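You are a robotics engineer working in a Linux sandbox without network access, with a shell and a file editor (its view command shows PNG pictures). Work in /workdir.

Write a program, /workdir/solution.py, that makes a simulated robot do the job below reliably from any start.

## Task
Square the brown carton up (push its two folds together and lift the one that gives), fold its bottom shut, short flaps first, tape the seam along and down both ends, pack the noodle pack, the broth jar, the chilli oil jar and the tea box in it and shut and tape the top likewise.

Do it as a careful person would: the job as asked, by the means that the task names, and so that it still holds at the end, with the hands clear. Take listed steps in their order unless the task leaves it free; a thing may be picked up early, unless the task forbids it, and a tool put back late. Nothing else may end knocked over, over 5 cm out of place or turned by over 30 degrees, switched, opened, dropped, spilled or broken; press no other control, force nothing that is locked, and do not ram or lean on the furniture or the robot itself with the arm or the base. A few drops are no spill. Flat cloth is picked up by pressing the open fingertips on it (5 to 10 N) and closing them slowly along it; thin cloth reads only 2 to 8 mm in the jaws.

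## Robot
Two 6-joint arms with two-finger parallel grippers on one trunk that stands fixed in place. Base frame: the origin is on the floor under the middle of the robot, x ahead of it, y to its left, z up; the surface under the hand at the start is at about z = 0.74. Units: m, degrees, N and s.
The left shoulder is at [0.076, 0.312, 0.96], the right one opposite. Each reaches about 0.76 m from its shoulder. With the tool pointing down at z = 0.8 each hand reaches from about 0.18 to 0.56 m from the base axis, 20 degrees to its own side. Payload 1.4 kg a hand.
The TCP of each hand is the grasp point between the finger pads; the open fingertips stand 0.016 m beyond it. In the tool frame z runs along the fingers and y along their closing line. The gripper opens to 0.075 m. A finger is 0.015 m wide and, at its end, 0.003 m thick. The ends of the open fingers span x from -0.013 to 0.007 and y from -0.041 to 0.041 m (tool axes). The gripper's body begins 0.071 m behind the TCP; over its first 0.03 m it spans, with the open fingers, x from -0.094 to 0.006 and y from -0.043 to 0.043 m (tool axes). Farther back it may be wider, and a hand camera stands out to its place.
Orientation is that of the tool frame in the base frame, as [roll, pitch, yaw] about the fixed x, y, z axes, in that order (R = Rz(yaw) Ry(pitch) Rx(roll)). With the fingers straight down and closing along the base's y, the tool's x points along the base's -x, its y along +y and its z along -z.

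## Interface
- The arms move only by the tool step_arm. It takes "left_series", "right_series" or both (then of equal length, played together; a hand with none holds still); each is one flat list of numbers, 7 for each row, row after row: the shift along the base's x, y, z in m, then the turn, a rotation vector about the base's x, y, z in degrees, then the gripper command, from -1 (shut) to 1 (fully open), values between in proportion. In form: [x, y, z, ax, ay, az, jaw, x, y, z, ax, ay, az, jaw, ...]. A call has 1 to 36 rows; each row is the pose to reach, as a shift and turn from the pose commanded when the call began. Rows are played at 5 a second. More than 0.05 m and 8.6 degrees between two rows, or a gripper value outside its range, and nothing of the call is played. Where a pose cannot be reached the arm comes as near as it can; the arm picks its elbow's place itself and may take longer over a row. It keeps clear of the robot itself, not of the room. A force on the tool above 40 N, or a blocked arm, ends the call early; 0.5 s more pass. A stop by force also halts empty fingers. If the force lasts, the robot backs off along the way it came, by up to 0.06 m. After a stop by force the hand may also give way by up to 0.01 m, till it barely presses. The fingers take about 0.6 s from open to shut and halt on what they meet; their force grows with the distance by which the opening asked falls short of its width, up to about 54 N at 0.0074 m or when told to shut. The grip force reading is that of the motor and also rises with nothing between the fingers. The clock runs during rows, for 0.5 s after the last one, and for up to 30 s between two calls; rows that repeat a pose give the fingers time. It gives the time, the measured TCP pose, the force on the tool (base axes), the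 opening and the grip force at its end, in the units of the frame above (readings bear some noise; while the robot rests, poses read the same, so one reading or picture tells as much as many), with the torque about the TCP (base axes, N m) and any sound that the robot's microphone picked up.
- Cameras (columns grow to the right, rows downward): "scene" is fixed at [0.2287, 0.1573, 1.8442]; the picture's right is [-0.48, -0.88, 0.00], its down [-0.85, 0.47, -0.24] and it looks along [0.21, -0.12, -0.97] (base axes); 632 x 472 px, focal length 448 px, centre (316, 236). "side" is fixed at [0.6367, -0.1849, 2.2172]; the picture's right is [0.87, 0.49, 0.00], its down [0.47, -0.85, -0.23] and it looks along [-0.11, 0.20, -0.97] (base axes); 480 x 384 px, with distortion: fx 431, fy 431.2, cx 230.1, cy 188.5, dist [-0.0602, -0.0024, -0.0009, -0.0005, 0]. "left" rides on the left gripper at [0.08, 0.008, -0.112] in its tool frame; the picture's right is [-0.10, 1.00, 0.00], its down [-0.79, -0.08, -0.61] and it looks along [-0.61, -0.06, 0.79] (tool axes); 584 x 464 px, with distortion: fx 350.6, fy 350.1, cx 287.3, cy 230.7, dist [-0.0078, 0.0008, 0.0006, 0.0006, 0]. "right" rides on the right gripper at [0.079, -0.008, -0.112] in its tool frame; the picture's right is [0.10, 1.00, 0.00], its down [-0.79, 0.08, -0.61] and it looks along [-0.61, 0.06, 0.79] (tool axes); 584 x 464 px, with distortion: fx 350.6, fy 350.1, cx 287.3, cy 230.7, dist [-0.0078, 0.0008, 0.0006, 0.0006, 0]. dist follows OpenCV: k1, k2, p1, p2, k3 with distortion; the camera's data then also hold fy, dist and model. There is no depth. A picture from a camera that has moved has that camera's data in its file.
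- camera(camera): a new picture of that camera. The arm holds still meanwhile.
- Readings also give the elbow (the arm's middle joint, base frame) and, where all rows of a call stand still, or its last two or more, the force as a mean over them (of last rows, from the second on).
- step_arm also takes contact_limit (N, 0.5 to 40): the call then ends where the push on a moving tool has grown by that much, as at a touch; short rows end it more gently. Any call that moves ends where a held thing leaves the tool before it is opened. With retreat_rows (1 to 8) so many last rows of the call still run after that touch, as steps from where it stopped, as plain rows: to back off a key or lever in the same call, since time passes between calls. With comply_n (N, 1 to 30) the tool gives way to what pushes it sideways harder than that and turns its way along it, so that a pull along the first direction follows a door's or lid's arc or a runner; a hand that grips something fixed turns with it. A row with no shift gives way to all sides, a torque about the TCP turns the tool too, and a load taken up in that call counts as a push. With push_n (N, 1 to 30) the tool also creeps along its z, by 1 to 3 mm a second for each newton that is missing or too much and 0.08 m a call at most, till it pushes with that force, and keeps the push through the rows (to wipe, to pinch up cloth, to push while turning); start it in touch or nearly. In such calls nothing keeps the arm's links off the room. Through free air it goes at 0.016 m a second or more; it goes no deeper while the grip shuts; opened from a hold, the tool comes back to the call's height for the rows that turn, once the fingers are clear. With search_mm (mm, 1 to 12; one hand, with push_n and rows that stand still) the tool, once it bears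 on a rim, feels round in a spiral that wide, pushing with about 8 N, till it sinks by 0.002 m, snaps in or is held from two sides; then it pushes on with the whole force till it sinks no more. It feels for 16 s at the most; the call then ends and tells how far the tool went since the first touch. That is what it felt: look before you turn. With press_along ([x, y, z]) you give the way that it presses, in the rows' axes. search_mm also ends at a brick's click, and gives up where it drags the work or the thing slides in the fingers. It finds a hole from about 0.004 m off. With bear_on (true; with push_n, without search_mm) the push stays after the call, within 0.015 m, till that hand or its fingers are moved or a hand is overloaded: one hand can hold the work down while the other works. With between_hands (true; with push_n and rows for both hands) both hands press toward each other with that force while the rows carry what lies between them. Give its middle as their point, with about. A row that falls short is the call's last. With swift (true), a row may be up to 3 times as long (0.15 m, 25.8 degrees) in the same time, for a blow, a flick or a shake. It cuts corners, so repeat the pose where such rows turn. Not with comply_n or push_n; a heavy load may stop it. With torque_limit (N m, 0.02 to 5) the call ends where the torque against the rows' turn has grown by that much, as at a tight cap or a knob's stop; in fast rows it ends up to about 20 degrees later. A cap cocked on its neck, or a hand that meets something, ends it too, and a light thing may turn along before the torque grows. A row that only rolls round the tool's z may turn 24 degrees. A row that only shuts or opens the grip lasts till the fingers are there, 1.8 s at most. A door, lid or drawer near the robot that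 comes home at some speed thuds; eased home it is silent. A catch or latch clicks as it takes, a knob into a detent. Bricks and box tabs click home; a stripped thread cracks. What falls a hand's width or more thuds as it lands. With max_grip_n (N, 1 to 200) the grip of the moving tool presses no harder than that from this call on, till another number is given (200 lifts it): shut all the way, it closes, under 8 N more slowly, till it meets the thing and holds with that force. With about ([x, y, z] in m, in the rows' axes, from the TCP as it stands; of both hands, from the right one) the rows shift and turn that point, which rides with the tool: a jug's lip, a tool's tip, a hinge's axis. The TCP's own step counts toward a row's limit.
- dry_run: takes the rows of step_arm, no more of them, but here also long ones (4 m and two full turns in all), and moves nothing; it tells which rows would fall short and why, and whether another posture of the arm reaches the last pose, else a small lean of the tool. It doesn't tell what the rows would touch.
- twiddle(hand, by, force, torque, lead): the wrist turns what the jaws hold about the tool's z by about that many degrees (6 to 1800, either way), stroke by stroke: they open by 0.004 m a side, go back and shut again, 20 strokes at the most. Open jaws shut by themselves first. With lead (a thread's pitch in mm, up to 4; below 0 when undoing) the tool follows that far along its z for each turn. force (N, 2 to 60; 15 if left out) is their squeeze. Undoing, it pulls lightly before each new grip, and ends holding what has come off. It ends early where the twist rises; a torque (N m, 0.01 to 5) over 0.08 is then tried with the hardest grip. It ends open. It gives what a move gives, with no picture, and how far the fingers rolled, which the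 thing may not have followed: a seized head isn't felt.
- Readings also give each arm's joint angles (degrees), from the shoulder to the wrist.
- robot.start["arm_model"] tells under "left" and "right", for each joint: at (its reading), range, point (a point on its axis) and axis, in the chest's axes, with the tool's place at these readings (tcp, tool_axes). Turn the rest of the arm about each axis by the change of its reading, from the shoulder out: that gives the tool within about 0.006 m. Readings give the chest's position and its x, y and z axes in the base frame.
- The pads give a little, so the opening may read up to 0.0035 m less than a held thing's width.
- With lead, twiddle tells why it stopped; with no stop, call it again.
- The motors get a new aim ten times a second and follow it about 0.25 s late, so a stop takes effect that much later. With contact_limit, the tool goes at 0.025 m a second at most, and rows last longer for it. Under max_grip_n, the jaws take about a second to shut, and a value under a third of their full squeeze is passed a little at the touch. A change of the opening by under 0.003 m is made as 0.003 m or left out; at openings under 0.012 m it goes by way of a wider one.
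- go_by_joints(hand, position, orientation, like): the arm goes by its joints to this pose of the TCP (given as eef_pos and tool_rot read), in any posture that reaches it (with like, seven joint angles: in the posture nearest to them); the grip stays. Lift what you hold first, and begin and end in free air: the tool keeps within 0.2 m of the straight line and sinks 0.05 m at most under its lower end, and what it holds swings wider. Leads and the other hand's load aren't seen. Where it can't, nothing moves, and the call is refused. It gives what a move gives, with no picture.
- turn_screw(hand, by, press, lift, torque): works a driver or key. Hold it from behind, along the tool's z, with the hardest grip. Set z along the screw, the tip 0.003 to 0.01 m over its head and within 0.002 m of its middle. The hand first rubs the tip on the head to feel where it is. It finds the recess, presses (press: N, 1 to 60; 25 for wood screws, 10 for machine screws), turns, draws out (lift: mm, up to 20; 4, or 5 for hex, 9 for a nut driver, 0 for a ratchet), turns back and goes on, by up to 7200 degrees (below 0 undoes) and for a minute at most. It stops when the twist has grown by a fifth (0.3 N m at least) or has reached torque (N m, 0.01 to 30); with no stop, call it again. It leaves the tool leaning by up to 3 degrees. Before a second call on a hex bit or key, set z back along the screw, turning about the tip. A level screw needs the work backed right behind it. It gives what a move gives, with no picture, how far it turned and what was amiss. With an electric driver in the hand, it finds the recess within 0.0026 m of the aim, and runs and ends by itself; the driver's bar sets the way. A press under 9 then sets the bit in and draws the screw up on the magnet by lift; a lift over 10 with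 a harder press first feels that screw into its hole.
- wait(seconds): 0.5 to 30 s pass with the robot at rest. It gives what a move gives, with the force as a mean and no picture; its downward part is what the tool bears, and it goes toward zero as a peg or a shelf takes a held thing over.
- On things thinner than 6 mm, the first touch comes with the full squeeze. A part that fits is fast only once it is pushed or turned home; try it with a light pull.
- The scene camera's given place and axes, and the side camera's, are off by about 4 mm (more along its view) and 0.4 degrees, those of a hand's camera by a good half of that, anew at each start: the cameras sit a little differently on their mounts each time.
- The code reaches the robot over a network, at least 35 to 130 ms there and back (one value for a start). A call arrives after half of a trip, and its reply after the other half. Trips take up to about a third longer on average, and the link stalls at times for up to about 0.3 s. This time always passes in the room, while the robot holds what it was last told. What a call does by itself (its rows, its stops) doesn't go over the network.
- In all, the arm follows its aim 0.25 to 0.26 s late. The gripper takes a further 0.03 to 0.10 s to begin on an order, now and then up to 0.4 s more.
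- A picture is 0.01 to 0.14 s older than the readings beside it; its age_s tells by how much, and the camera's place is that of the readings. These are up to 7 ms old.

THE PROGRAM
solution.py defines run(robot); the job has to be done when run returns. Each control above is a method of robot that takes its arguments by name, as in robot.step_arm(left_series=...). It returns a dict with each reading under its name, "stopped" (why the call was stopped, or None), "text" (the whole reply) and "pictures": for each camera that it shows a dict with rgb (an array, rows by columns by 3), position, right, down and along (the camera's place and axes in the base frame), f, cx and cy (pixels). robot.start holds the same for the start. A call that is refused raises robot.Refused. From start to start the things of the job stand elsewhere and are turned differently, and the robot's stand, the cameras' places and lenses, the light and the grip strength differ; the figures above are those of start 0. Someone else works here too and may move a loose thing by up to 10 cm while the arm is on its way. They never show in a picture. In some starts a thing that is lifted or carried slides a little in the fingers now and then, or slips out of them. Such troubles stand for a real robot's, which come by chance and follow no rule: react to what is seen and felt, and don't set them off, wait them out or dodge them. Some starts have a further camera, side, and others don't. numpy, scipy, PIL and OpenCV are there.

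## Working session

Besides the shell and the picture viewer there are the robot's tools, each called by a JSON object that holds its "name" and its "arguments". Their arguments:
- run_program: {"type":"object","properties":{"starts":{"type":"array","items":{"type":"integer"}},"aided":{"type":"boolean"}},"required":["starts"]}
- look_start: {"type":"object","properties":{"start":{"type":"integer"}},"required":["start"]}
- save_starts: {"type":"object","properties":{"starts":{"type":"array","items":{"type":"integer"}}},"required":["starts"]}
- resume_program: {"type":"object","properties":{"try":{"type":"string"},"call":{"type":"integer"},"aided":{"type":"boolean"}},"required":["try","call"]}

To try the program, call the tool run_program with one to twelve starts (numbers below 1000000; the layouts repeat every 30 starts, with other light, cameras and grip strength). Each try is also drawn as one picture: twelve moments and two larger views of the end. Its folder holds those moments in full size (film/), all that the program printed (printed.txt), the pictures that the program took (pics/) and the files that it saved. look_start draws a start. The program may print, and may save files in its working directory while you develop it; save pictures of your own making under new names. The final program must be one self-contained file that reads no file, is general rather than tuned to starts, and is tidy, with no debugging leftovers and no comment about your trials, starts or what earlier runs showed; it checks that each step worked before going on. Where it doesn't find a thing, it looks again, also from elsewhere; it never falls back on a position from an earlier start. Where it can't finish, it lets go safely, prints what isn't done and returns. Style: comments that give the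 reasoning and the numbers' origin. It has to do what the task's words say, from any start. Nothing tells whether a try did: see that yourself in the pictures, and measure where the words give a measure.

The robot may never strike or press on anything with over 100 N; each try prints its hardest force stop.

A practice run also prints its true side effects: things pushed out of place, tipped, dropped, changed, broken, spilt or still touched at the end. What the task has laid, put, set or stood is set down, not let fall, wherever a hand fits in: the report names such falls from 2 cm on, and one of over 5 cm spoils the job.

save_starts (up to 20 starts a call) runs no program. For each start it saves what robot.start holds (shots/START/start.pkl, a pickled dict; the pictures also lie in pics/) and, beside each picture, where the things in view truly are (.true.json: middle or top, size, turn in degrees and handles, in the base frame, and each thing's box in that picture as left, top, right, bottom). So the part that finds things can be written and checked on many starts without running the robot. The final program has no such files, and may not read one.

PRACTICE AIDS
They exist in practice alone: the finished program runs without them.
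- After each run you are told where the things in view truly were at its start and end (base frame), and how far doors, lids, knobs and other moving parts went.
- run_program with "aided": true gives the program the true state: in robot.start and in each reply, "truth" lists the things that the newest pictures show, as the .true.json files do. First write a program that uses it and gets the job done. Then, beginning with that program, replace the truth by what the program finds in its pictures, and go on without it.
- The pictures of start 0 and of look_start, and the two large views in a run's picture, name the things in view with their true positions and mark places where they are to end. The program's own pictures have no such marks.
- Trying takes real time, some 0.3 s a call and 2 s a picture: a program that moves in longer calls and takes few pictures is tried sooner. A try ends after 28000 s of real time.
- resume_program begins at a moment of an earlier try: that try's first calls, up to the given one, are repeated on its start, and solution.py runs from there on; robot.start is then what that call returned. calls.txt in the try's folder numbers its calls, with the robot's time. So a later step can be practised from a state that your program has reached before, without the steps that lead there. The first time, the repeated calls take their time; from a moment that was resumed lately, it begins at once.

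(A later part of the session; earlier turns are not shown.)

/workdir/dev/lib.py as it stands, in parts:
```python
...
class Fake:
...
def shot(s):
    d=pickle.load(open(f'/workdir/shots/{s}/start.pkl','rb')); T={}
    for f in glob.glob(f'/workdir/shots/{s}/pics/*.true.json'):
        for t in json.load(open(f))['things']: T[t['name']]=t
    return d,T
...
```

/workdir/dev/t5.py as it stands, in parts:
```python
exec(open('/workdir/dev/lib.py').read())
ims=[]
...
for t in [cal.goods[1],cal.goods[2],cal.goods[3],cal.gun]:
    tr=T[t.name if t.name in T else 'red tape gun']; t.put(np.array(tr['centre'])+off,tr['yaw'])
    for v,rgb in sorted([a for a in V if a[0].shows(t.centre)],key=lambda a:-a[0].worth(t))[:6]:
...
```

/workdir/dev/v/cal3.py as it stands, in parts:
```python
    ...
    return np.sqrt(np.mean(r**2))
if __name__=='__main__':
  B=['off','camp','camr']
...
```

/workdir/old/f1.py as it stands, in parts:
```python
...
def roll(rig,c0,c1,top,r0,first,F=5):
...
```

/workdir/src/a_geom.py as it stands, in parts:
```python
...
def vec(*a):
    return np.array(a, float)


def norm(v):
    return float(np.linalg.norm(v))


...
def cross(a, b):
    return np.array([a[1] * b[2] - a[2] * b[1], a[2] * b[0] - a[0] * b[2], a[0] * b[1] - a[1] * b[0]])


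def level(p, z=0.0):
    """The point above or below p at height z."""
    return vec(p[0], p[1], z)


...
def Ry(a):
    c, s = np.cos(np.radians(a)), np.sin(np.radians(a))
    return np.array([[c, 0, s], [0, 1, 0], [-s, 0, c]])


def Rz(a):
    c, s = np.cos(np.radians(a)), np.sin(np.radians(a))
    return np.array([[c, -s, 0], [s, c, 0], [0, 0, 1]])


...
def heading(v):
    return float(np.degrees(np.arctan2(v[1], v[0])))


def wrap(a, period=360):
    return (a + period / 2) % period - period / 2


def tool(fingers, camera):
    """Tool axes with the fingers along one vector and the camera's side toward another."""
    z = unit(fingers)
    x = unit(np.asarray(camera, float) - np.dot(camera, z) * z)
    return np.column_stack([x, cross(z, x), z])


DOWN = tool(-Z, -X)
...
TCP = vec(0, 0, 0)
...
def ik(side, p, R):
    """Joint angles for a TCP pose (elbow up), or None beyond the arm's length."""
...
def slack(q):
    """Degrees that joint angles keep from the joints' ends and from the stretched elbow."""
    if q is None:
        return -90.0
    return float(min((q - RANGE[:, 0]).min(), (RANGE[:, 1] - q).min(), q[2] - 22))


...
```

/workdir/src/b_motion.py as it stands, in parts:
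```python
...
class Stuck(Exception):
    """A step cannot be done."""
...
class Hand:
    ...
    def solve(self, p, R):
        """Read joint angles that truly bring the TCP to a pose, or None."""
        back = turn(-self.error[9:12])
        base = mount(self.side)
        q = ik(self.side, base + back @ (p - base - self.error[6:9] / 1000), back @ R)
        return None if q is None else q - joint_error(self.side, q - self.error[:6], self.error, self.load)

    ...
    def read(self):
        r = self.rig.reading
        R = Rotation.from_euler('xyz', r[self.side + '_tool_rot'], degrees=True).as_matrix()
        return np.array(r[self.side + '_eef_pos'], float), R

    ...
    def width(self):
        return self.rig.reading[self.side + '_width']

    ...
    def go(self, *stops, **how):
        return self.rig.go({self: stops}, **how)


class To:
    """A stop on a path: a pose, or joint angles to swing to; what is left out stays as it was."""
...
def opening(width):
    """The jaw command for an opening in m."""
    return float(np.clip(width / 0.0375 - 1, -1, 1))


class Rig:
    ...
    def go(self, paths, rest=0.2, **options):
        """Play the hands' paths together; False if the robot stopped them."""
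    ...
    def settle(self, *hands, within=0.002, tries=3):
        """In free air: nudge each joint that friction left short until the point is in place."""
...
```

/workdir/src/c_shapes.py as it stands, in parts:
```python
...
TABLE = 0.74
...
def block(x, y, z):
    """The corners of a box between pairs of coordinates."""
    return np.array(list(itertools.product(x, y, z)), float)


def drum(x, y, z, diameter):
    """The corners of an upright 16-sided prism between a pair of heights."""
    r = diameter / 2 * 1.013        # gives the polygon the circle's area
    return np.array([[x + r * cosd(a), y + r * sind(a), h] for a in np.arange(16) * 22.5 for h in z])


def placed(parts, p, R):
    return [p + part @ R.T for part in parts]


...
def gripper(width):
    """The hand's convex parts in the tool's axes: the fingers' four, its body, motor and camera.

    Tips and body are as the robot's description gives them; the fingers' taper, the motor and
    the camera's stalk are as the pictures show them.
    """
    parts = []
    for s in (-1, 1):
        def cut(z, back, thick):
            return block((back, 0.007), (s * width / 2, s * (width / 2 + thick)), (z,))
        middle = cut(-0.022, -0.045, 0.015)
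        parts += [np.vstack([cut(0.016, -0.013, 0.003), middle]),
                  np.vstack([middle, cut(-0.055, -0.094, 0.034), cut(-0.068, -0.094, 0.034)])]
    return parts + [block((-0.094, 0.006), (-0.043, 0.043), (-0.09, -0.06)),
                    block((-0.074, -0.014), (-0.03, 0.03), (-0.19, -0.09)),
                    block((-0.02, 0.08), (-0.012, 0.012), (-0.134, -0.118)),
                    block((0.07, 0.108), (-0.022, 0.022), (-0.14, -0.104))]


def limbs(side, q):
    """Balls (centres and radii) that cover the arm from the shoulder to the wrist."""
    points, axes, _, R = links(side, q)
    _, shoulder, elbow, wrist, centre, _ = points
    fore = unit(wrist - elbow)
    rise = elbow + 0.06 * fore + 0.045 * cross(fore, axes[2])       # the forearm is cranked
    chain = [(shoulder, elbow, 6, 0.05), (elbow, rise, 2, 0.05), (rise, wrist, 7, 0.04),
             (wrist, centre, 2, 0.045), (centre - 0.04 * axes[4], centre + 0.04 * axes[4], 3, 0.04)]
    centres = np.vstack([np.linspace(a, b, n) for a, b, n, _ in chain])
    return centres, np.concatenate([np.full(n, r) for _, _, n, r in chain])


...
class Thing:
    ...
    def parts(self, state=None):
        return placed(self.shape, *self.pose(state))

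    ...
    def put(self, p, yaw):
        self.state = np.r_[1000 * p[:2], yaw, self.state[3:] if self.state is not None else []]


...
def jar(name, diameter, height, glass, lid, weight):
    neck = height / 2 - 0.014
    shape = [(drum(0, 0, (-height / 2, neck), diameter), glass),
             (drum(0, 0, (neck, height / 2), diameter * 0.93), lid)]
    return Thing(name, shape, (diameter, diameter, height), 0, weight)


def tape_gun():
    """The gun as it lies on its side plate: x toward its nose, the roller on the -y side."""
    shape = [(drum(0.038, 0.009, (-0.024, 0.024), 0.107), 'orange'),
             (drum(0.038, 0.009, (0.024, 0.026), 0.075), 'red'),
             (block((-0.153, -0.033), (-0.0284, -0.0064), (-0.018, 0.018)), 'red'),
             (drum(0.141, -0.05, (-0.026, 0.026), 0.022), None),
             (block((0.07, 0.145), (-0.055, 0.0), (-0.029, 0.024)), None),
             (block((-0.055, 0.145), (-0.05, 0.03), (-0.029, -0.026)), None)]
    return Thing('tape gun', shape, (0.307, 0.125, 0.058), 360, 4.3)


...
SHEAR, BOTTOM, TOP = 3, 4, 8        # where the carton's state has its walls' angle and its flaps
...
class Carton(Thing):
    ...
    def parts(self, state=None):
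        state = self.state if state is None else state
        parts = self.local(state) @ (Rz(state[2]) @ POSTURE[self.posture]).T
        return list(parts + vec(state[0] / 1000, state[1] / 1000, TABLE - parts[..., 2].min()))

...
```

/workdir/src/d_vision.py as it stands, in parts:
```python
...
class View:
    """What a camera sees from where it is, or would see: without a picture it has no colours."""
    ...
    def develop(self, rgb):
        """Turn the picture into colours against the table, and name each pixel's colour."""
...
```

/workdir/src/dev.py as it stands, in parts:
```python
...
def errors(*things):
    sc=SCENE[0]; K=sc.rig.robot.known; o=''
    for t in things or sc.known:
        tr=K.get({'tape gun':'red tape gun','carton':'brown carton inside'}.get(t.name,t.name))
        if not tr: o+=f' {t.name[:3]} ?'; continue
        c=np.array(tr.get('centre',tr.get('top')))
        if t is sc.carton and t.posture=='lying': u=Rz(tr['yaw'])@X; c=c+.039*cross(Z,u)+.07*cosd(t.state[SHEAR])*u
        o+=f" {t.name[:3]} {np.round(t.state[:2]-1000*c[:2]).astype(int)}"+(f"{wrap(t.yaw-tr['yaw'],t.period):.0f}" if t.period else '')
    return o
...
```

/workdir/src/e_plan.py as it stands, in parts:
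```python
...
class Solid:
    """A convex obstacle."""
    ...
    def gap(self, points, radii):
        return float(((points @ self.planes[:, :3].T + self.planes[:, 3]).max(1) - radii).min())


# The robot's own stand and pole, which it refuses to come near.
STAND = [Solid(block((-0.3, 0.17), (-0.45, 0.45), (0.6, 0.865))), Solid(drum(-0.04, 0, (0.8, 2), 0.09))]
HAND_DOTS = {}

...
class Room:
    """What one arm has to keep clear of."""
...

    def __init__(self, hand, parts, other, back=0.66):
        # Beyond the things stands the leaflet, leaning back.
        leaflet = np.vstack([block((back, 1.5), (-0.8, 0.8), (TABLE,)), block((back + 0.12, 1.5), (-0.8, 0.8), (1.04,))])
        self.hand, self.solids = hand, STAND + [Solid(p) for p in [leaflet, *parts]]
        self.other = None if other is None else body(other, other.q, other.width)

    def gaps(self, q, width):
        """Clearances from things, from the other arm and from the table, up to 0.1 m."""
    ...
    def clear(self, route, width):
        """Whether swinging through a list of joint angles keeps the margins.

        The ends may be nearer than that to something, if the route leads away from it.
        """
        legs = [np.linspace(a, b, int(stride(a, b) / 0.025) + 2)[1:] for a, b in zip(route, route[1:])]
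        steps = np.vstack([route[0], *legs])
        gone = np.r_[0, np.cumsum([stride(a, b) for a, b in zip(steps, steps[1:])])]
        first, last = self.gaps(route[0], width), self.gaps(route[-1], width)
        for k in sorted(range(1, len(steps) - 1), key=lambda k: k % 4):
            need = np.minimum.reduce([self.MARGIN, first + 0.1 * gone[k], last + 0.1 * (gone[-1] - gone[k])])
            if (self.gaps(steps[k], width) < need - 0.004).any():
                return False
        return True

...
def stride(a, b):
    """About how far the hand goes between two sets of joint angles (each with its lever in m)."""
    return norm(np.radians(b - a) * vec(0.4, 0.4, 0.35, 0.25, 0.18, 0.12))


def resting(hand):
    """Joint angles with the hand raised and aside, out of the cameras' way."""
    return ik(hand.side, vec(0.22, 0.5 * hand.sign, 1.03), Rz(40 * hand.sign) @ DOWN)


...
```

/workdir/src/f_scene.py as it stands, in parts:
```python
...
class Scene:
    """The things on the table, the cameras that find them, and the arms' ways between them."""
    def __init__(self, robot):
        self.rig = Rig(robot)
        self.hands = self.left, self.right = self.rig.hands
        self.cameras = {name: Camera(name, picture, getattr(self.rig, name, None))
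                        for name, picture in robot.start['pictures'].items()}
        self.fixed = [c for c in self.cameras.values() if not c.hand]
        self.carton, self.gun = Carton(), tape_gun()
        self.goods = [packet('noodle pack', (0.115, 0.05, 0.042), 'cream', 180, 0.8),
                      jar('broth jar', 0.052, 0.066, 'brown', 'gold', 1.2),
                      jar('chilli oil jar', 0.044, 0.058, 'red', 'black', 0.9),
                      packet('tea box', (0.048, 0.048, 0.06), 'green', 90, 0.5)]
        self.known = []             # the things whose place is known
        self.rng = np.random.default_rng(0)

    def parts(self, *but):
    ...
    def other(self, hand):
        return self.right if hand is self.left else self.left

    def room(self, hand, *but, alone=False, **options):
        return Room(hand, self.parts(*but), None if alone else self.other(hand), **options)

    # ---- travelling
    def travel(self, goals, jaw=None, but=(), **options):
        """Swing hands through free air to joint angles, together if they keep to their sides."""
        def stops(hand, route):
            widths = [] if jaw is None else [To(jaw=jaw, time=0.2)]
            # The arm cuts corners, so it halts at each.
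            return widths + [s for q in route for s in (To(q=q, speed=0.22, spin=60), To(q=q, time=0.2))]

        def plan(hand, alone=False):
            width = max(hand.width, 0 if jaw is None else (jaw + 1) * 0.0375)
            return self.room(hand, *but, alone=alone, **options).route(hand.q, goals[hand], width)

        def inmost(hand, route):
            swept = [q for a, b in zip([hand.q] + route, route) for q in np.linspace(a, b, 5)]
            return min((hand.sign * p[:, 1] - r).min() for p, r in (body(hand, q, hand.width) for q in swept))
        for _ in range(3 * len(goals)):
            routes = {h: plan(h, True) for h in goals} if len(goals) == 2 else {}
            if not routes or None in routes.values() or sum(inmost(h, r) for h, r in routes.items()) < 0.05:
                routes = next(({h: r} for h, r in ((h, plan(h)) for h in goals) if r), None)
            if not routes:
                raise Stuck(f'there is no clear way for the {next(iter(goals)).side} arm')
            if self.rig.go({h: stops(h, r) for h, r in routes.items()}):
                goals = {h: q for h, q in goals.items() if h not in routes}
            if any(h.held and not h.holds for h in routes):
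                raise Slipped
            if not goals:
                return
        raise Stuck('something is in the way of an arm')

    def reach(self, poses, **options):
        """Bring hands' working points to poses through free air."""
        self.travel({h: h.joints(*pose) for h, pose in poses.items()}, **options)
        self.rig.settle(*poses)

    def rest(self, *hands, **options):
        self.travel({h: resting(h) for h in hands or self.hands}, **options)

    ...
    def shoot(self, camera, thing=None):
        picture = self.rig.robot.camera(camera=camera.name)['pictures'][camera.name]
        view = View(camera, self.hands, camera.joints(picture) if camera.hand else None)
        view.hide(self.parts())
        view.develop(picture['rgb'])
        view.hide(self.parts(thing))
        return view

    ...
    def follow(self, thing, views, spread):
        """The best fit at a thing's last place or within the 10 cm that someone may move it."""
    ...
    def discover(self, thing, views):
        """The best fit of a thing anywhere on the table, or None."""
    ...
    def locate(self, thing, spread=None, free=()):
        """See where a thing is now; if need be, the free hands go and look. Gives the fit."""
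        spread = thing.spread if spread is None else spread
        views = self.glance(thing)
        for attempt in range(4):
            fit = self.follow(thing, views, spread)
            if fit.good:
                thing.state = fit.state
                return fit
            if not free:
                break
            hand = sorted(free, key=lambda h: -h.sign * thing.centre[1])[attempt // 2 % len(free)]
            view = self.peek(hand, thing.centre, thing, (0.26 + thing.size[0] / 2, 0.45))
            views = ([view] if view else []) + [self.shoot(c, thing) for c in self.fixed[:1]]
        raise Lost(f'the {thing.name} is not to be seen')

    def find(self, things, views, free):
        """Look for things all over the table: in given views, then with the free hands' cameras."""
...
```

View /workdir/dev/img/m.png

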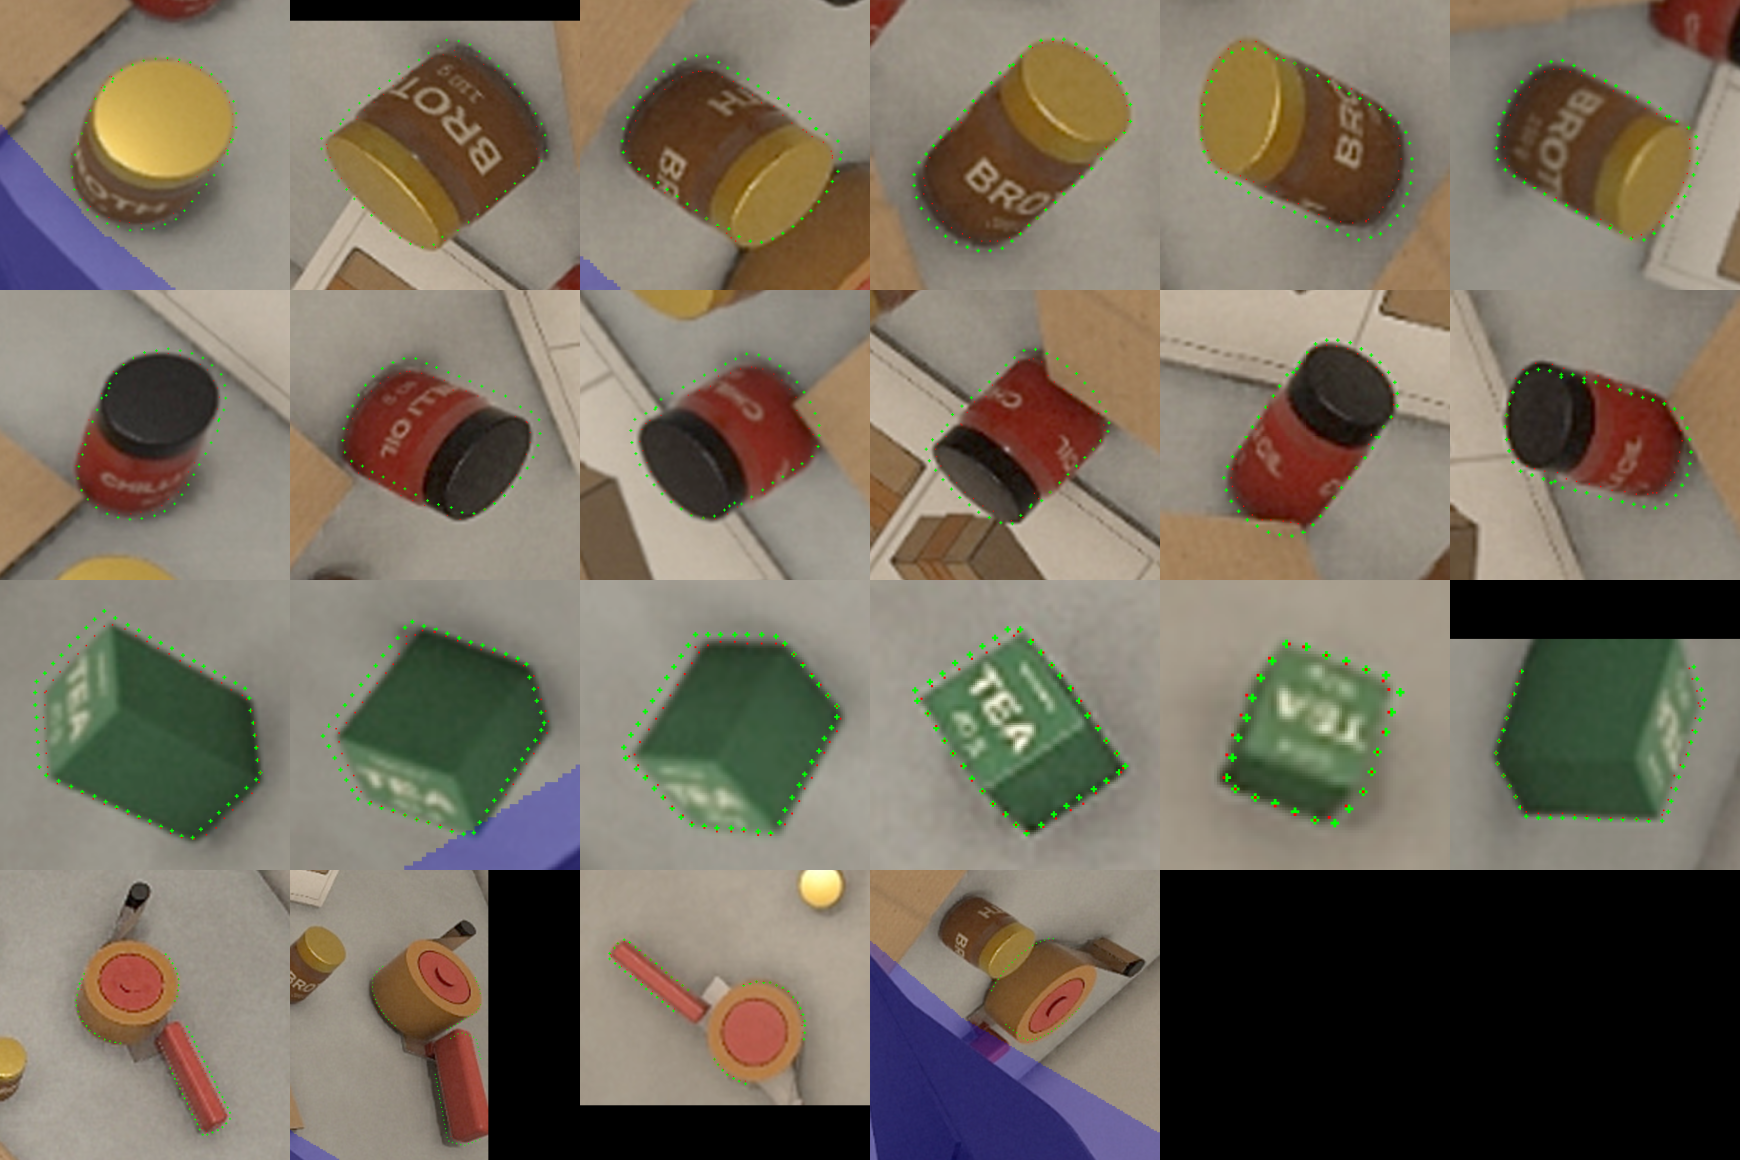

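```bash
cd /workdir && python3 - <<'E'
s=open('src/c_shapes.py').read()
s=s.replace("""    shape = [(drum(0, 0, (-height / 2, neck), diameter), glass),
             (drum(0, 0, (neck, height / 2), diameter * 0.93), lid)]
""","""    shape = [(drum(0, 0, (0.003 - height / 2, neck - 0.003), diameter), glass),   # its foot is clear
             (drum(0, 0, (neck, height / 2), diameter * 0.89), lid)]
""").replace("(centre - 0.04 * axes[4], centre + 0.04 * axes[4], 3, 0.04)","(centre - 0.05 * axes[4], centre + 0.05 * axes[4], 3, 0.04)")
open('src/c_shapes.py','w').write(s)
s=open('src/e_plan.py').read()
s=s.replace("""# The robot's own stand and pole, which it refuses to come near.
STAND = [Solid(block((-0.3, 0.17), (-0.45, 0.45), (0.6, 0.865))), Solid(drum(-0.04, 0, (0.8, 2), 0.09))]
""","""# The robot's own stand, pole and shoulders, which it refuses to come near.
STAND = [Solid(part) for part in (block((-0.3, 0.17), (-0.45, 0.45), (0.6, 0.865)), drum(-0.04, 0, (0.8, 2), 0.09),
                                  drum(0.06, 0.3, (0.8, 1.02), 0.13), drum(0.06, -0.3, (0.8, 1.02), 0.13))]
""")
s=s.replace("""    def __init__(self, hand, parts, other, back=0.66):
        # Beyond the things stands the leaflet, leaning back.
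        leaflet = np.vstack([block((back, 1.5), (-0.8, 0.8), (TABLE,)), block((back + 0.12, 1.5), (-0.8, 0.8), (1.04,))])
        self.hand, self.solids = hand, STAND + [Solid(p) for p in [leaflet, *parts]]
""","""    def __init__(self, hand, parts, other, sides, back):
        # Beyond the things stands the leaflet, leaning back, and there may be walls at the sides.
        bounds = [np.vstack([block((back, 1.5), (-1, 1), (TABLE,)), block((back + 0.12, 1.5), (-1, 1), (1.04,))]),
                  block((-1, 2), (-2, sides[0]), (0, 2)), block((-1, 2), (sides[1], 2), (0, 2))]
        self.hand, self.solids = hand, STAND + [Solid(p) for p in bounds + parts]
        self.margin = self.MARGIN if not hand.held else vec(0.02, 0.05, 0.03)       # a load goes low
""").replace("need = np.minimum.reduce([self.MARGIN,","need = np.minimum.reduce([self.margin,")
s=s.replace("return ik(hand.side, vec(0.22, 0.5 * hand.sign, 1.03), Rz(40 * hand.sign) @ DOWN)","return ik(hand.side, vec(0.3, 0.39 * hand.sign, 1.03), Rz(20 * hand.sign) @ Ry(-10) @ DOWN)")
open('src/e_plan.py','w').write(s)
s=open('src/f_scene.py').read()
s=s.replace("""        self.rng = np.random.default_rng(0)
""","""        self.sides = [-0.55, 0.55]  # no wall is nearer than the robot's stand needs
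        self.rng = np.random.default_rng(0)
""").replace("""    def room(self, hand, *but, alone=False, **options):
        return Room(hand, self.parts(*but), None if alone else self.other(hand), **options)
""","""    def room(self, hand, *but, alone=False, back=0.66):
        return Room(hand, self.parts(*but), None if alone else self.other(hand), self.sides, back)

    def note(self, thing, state):
        \"\"\"Take in where a thing was found. The table reaches on beyond it.\"\"\"
        thing.state = state
        self.known += [] if thing in self.known else [thing]
        y = np.vstack(thing.parts())[:, 1]
        self.sides = [min(self.sides[0], y.min() - 0.07), max(self.sides[1], y.max() + 0.07)]
""").replace("""                    thing.state = fit.state
                    self.known.append(thing)
""","""                    self.note(thing, fit.state)
""")
s=s.replace("""            if self.rig.go({h: stops(h, r) for h, r in routes.items()}):
                goals = {h: q for h, q in goals.items() if h not in routes}
            if any(h.held and not h.holds for h in routes):
                raise Slipped
""","""            starts = {h: h.q for h in routes}
            done = self.rig.go({h: stops(h, r) for h, r in routes.items()})
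            if any(h.held and not h.holds for h in routes):
                raise Slipped
            if done:
                goals = {h: q for h, q in goals.items() if h not in routes}
            elif self.rig.reading['stopped']:
                self.rig.go({h: [To(q=h.q + (q - h.q) * min(1, 0.04 / (stride(q, h.q) + 1e-6)))] for h, q in starts.items()})
                break
""").replace("for _ in range(3 * len(goals)):","for _ in range(2 * len(goals)):")
open('src/f_scene.py','w').write(s)
E
cat > src/g_handle.py <<'E'
# ---------------------------------------------------------------- picking and placing

# The gun in its own axes: the roller, its centre of weight, and the handle just behind the roll.
ROLLER, GUN_WEIGHT, HANDLE = vec(0.141, -0.05, 0), vec(0.012, -0.005, 0.005), vec(-0.05, -0.0174, 0.004)


def compose(a, b):
    return a[0] + a[1] @ b[0], a[1] @ b[1]


def inverse(a):
    return -a[1].T @ a[0], a[1].T


class Grasp:
    """A pose of the TCP in a thing's axes, with the width between the jaws there."""

    def __init__(self, p, R, width, spare=0.03):
        self.pose, self.width, self.open = (p, R), width, min(0.075, width + spare)


def grasps(thing):
    """The ways to take a thing by two of its sides, the steepest first."""
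    if thing.name == 'tape gun':
        return [Grasp(HANDLE - back * X, tool(Ry(-tilt) @ -Z, side * X), 0.022) for back in (0, 0.025)
                for tilt in (10, 15, 25, 35, 42) for side in (-1, 1)]
    found = []
    for tilt in sorted(range(-165, 181, 15), key=abs) + [22, -22, 38, -38, 52, -52]:
        fingers = Ry(-tilt) @ -Z
        # The TCP goes 18 mm in from where the fingers' line enters the thing.
        depth = (thing.size / 2 / np.maximum(abs(fingers), 1e-6)).min() - 0.018
        found += [Grasp(-depth * fingers, tool(fingers, side * cross(fingers, Y)), thing.size[1]) for side in (1, -1)]
    return found


def alike(thing, pose):
    """The poses in which a thing looks the same as in a given one."""
    return [(pose[0], pose[1] @ Rz(a)) for a in np.arange(0, 360, thing.period or 10)]


def ease(room, pose, grasp, touching=False):
    """Degrees of slack with which a hand takes a thing at a pose, comes and goes; 0 if it cannot."""
    p, R = compose(pose, grasp.pose)
    if R[2, 2] > -0.4 or abs(R[2, 1]) > 0.3:
        return 0
    joints = []
    for there in (p, p - 0.05 * R[:, 2], p + 0.03 * Z):
        joints.append(room.hand.solve(there, R))
        if slack(joints[-1]) < (4 if there is p else -4):
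            return 0
    if not touching and any((room.gaps(q, grasp.open) < (0.008, 0.03, 0.005)).any() for q in joints[:2]):
        return 0
    return slack(joints[0])


def places(scene, thing, side, avoid=()):
    """Free upright poses on one side of the table, within the bounds that the stand leaves."""
    solids = [Solid(p) for p in scene.parts(thing)]
    for x, y in itertools.product(np.arange(0.28, 0.68, 0.02), side * np.arange(0.2, 0.5, 0.02)):
        for yaw in np.arange(0, thing.period or 1, 10):
            pose = vec(x, y, TABLE + thing.size[2] / 2), Rz(yaw)
            points = placed([thing.dots], *pose)[0]
            low, high = points.min(0), points.max(0)
            if (low[0] > 0.245 and high[0] < 0.69 and low[1] > scene.sides[0] + 0.01 and high[1] < scene.sides[1] - 0.01
                    and all(s.gap(points, 0) > 0.003 for s in avoid)
                    and all(s.gap(points, 0) > 0.03 for s in solids if (s.low < high + 0.03).all() and (s.high > low - 0.03).all())):
                yield pose


def beyond(thing):
    """The leaflet is at least this far, if a hand keeps to the robot's side of a thing."""
    return max(0.66, np.vstack(thing.parts())[:, 0].max() + 0.03)


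def plan_move(scene, hand, thing, goals):
    """For the first of some (pose, grasps) that can be done: the pose taken, the grasp, the goal."""
    room = scene.room(hand, thing, back=beyond(thing))
    starts = {}
    for goal, options in goals:
        for grasp in options:
            if grasp not in starts:
                starts[grasp] = max(((ease(room, pose, grasp), pose) for pose in alike(thing, thing.pose())),
                                    key=lambda e: e[0])
            if starts[grasp][0]:
                merit, end = max(((ease(room, pose, grasp), pose) for pose in alike(thing, goal)), key=lambda e: e[0])
                if merit:
                    return starts[grasp][1], grasp, end
    return None


def plan_regrip(scene, hand, thing, wanted, near):
    """A move to a place, as near as may be to a point, where the thing can be taken in a wanted grasp."""
    room, every = scene.room(hand, thing), grasps(thing)
    spots = sorted(places(scene, thing, hand.sign), key=lambda pose: norm(pose[0][:2] - near[:2]))
    return plan_move(scene, hand, thing, ((spot, every) for spot in spots
                                          if any(ease(room, pose, g) > 12 for g in wanted for pose in alike(thing, spot))))


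def pick(scene, hand, thing, pose, grasp):
    """Take a thing and lift it; False if it has to be planned anew, because it was not there."""
    hand.point = TCP
    p, R = compose(pose, grasp.pose)
    scene.reach({hand: (p - 0.05 * R[:, 2], R)}, jaw=opening(0.075 if thing.size[1] < 0.06 else grasp.open),
                back=beyond(thing))
    # A last look from close by tells where it is against the fingers, and whether it was moved.
    before, yaw = thing.centre, thing.yaw
    fit = scene.follow(thing, [scene.shoot(scene.cameras[hand.side], thing)], thing.spread)
    if fit.good:
        thing.state = fit.state
    else:
        scene.locate(thing)
    turned = wrap(thing.yaw - yaw, thing.period) if thing.period else 0
    if norm(thing.centre - before) > 0.015 or abs(turned) > 10:
        return False
    pose = thing.centre, Rz(turned) @ pose[1]
    p, R = compose(pose, grasp.pose)
    hand.go(To(p - 0.04 * R[:, 2], R, jaw=opening(grasp.open)), To(p, speed=0.08))
    scene.rig.settle(hand)
    # The gun needs the hardest grip against its overhang; packets and jars need little.
    hand.go(To(jaw=-1, time=1.0), rest=0.4, max_grip_n=200 if thing is scene.gun else 12)
    if not grasp.width - 0.012 < hand.width < grasp.width + 0.005:
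        hand.go(To(jaw=opening(grasp.open), time=0.8), To(p - 0.05 * R[:, 2]))
        return False
    # Shutting centres the thing between the jaws.
    centre, axes = compose(inverse(hand.tcp), pose)
    nominal = inverse(grasp.pose)
    thing.grip = vec(centre[0], nominal[0][1], centre[2]), nominal[1]
    hand.held = thing
    hand.load = thing.weight, compose(thing.grip, (GUN_WEIGHT if thing is scene.gun else TCP, np.eye(3)))[0]
    hand.go(To(p + 0.03 * Z, speed=0.06))
    if not hand.holds:
        raise Slipped
    return True


def forget_load(hand):
    if hand.held:
        hand.held.grip = None
    hand.held, hand.load = None, (0.0, TCP)


def release(scene, hand, pose, width):
    """Set down what the hand holds, just below it, and open the jaws to a width."""
    thing, (p, R) = hand.held, compose(pose, inverse(hand.held.grip))
    hand.go(To(p + 0.006 * Z, R, speed=0.06), To(p, push=-1.5 * Z, speed=0.03), rest=0.4)
    if not hand.holds:
        raise Slipped
    thing.rest = np.eye(3)
    thing.put(pose[0], heading(pose[1][:, 0]))
    forget_load(hand)
    hand.go(To(hand.at, push=0 * Z, time=0.4), To(jaw=opening(width), time=0.6), rest=0.4)


def put_down(scene, hand, pose, grasp, back=0.66):
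    hand.point = TCP
    p, R = compose(pose, inverse(hand.held.grip))
    scene.reach({hand: (p + 0.03 * Z, R)}, back=back)
    release(scene, hand, pose, grasp.open)
    hand.go(To(p - 0.05 * R[:, 2] + 0.01 * Z, speed=0.1))


def retrying(scene, hand, thing, step):
    """Repeat a step with a thing until it says that it is done; find the thing anew after a mishap."""
    for _ in range(8):
        try:
            if step():
                return
        except (Slipped, Lost):
            forget_load(hand)
            hand.point = TCP
            hand.go(To(hand.aim + 0.03 * Z, push=0 * Z, jaw=1))
            scene.rest(hand)
            scene.find([thing], [scene.shoot(c) for c in scene.fixed + [scene.cameras[hand.side]]], [hand])
    raise Stuck(f'the {thing.name} cannot be handled')


def carry_out(scene, hand, thing, plan):
    start, grasp, end = plan
    if not pick(scene, hand, thing, start, grasp):
        return False
    put_down(scene, hand, end, grasp, back=max(0.66, placed([thing.dots], *end)[0][:, 0].max() + 0.03))
    return True


def take(scene, hand, thing, wanted, near):
    """Get a thing into the hand in a wanted grasp, setting it down near a point first if need be."""
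    room = scene.room(hand, thing, back=beyond(thing))
    merit, pose, grasp = max(((ease(room, pose, g), pose, g) for g in wanted for pose in alike(thing, thing.pose())),
                             key=lambda e: e[0])
    if merit:
        return pick(scene, hand, thing, pose, grasp)
    plan = plan_regrip(scene, hand, thing, wanted, near)
    if not plan:
        raise Stuck(f'the {thing.name} is out of reach')
    carry_out(scene, hand, thing, plan)
    return False


def hand_for(scene, thing):
    """The packets stand on the left, the jars and the gun on the right."""
    return scene.left if thing.period in (90, 180) else scene.right


def work_area(scene):
    """Where carton and hands will go: squared and turned over, swung round, taped, and pulled in."""
    carton, heights = scene.carton, (0.6, 0.9)
    area = [block((0.18, 0.56), (-0.365, 0.365), heights), drum(*FLAT_AT[:2], heights, 0.47),
            drum(0.6, -0.125, heights, 0.2), drum(*TAPE_AT[:2], heights, 0.34)]
    if carton.state[SHEAR] < 20:
        corners = np.vstack(carton.parts()) - carton.centre
        area.append(np.vstack([level(c, z) + 1.1 * corners for c in (carton.centre, FLAT_AT) for z in heights]))
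    return [Solid(part) for part in area]


def plan_aside(scene, thing, area):
    hand = hand_for(scene, thing)
    every = grasps(thing)
    # Best is a place near the robot, from which it can later be taken from straight above.
    near = vec(0.42 if thing is scene.gun else 0.3, 0.45 * hand.sign)
    spots = sorted(places(scene, thing, hand.sign, area), key=lambda pose: norm(pose[0][:2] - near))
    return plan_move(scene, hand, thing, ((spot, every) for spot in spots))


def clear_away(scene):
    """Move the things that stand where the carton will be worked on to the sides."""
    area = work_area(scene)

    def in_the_way(thing):
        return any(s.gap(placed([thing.dots], *thing.pose())[0], 0) < -0.008 for s in area)
    for _ in range(12):
        things = sorted(filter(in_the_way, scene.goods), key=lambda t: t.centre[0])
        things = [scene.gun] * in_the_way(scene.gun) + things
        if not things:
            return
        thing = next((t for t in things if plan_aside(scene, t, area)), None)
        if not thing:
            raise Stuck(f'there is no room for the {things[0].name}')

        def step():
            plan = plan_aside(scene, thing, area)
            return not plan or carry_out(scene, hand_for(scene, thing), thing, plan)
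        retrying(scene, hand_for(scene, thing), thing, step)
    raise Stuck('the table cannot be cleared')


E
cat > src/h_carton.py <<'E'
FLAT_AT = vec(0.42, 0, TABLE)
TAPE_AT, TAPE_YAW = vec(0.48, -0.04, TABLE), 146
E
cat > dev/t6.py <<'E'
exec(open('/workdir/dev/lib.py').read())
# offline planning over the layouts
def setup(s):
    d,T=shot(s); sc=Scene(Fake(d)); V=[View(c,sc.hands).develop(d['pictures'][c.name]['rgb']) for c in sc.cameras.values()]
    i=T['brown carton inside']; u=Rz(i['yaw'])@X; sc.note(sc.carton,np.r_[1000*(np.array(i['top'])+.039*cross(Z,u)+.07*u)[:2],i['yaw'],sc.carton.state[3:]])
    for t in [sc.gun]+sc.goods:
        tr=T.get(t.name,T.get('red tape gun') if t is sc.gun else None)
        if tr: sc.note(t,np.r_[1000*np.array(tr['centre'][:2]),tr['yaw']])
        else:
            f=sc.discover(t,V)
            if f: sc.note(t,f.state)
            else: print('no',t.name)
    for h in sc.hands: h.q=resting(h)
    return sc
if __name__=='__main__':
  for s in map(int,sys.argv[1:]):
    t0=time.time(); sc=setup(s); area=work_area(sc); o=f'{s:2d} sides {np.round(sc.sides,2)} gun {np.round(sc.gun.state)}'
    way=lambda t:any(a.gap(placed([t.dots],*t.pose())[0],0)<-.008 for a in area)
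    for _ in range(6):
        things=[t for t in [sc.gun]+sorted(sc.goods,key=lambda t:t.centre[0]) if t in sc.known and way(t)]
        if not things: break
        for t in things:
            p=plan_aside(sc,t,area)
            if p: break
        else: o+=' STUCK '+str([(t.name,np.round(t.state)) for t in things]); break
        tilt=np.degrees(np.arccos(-p[1].pose[1][2,2])); t.put(p[2][0],heading(p[2][1][:,0])); o+=f' |{t.name[:2]} t{tilt:.0f} {t.state[0]:.0f},{t.state[1]:.0f}'+(f',{t.yaw:.0f}' if t is sc.gun else '')
    for t in sc.goods:
        if t in sc.known and not plan_move(sc,hand_for(sc,t),t,[((vec(.36,.27*hand_for(sc,t).sign,TABLE+t.size[2]/2),Rz(a)),grasps(t)) for a in (0,45,90,135)]): o+=f' NOPICK {t.name} {np.round(t.state)}'
    print(o,f'{time.time()-t0:.0f}s',flush=True)
E
export OMP_NUM_THREADS=1; (timeout 500 python3 dev/t6.py $(seq 0 14) > /tmp/a 2>&1 & timeout 500 python3 dev/t6.py $(seq 15 29) >/tmp/b 2>&1; wait; cat /tmp/a /tmp/b)
```

```text
 0 sides [-0.59  0.55] gun [ 588. -437.   -8.] |no t30 300,460 |ch t45 300,-460 1s
 1 sides [-0.55  0.55] gun [ 438. -260.   15.] |ta t10 420,-460,0 |ch t0 300,-400 |br t30 600,-360 NOPICK noodle pack [727. 392. 137.] 1s
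 2 sides [-0.55  0.55] gun [ 719. -357.   -8.] |no t22 300,460 |br t0 300,-460 |te t0 380,440 |ch t0 360,-400 NOPICK noodle pack [300. 460.  80.] 2s
 3 sides [-0.55  0.55] gun [ 649. -358.   -0.] |br t0 300,-460 |no t30 300,460 NOPICK chilli oil jar [689.  -1. 162.] 2s
 4 sides [-0.55  0.55] gun [ 526. -368.  -14.] |ta t10 420,-460,0 |br t0 300,-400 |ch t30 600,-360 1s
 5 sides [-0.55  0.55] gun [ 659. -331.  345.] |ta t15 420,-440,0 |br t15 600,-340 |ch t38 620,-440 3s
 6 sides [-0.68  0.55] gun [ 522. -525.   21.] |br t0 300,-460 |no t30 300,460 |ch t0 360,-400 |te t0 380,440 NOPICK noodle pack [ 300.  460. -120.] 1s
 7 sides [-0.64  0.55] gun [ 611. -495.  353.] |te t0 300,460 |br t0 300,-460 |no t38 380,440 3s
 8 sides [-0.62  0.55] gun [ 677. -471.   20.] |ch t0 300,-460 |no t30 300,460 |te t45 380,440 NOPICK noodle pack [ 300.  460. -120.] 2s
 9 sides [-0.55  0.55] gun [ 658. -348.    0.] |ta t25 420,-440,0 |no t30 300,460 |br t15 600,-340 |te t0 380,440 |ch t30 620,-440 NOPICK noodle pack [ 300.  460. -120.] 3s
10 sides [-0.55  0.55] gun [ 436. -304.  -19.] |ta t10 420,-460,0 |ch t0 300,-400 |no t30 300,460 |br t30 600,-360 NOPICK noodle pack [ 300.  460. -120.] 1s
11 sides [-0.58  0.55] gun [ 517. -434.   19.] |ch t0 300,-460 |no t30 300,460 |te t15 380,440 |br t45 360,-400 NOPICK noodle pack [ 300.  460. -120.] 1s
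12 sides [-0.58  0.55] gun [ 435. -458.    5.] |no t30 300,460 |br t30 280,-420 1s
13 sides [-0.55  0.55] gun [ 597. -405.    7.] |no t30 300,460 |br t0 300,-460 |ch t45 360,-400 1s
14 sides [-0.55  0.55] gun [ 725. -352.  339.] |br t0 300,-460 |no t30 300,460 |ch t45 360,-400 NOPICK noodle pack [ 300.  460. -120.] 2s
15 sides [-0.55  0.55] gun [ 499. -405.   17.] |ta t10 420,-460,0 |no t30 300,460 |ch t0 300,-400 2s
16 sides [-0.55  0.55] gun [ 579. -395.   12.] |no t30 300,460 |br t0 300,-460 |ch t0 360,-400 1s
17 sides [-0.64  0.55] gun [ 575. -472.   30.] |br t0 300,-460 |no t30 300,460 |te t15 380,440 NOPICK noodle pack [ 300.  460. -120.] 1s
18 sides [-0.55  0.55] gun [ 555. -376.  353.] |ta t10 420,-460,0 |no t30 300,460 |ch t0 300,-400 |br t45 600,-360 5s
19 sides [-0.6   0.55] gun [ 704. -443.  349.] |no t30 300,460 |br t0 300,-460 |te t15 380,440 NOPICK noodle pack [ 300.  460. -100.] 3s
no tape gun
AttributeError: 'NoneType' object has no attribute 'rint'

The above exception was the direct cause of the following exception:

Traceback (most recent call last):
  File "/workdir/dev/t6.py", line 17, in <module>
    t0=time.time(); sc=setup(s); area=work_area(sc); o=f'{s:2d} sides {np.round(sc.sides,2)} gun {np.round(sc.gun.state)}'
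                                                                                                  ~~~~~~~~^^^^^^^^^^^^^^
TypeError: loop of ufunc does not support argument 0 of type NoneType which has no callable rint method
```

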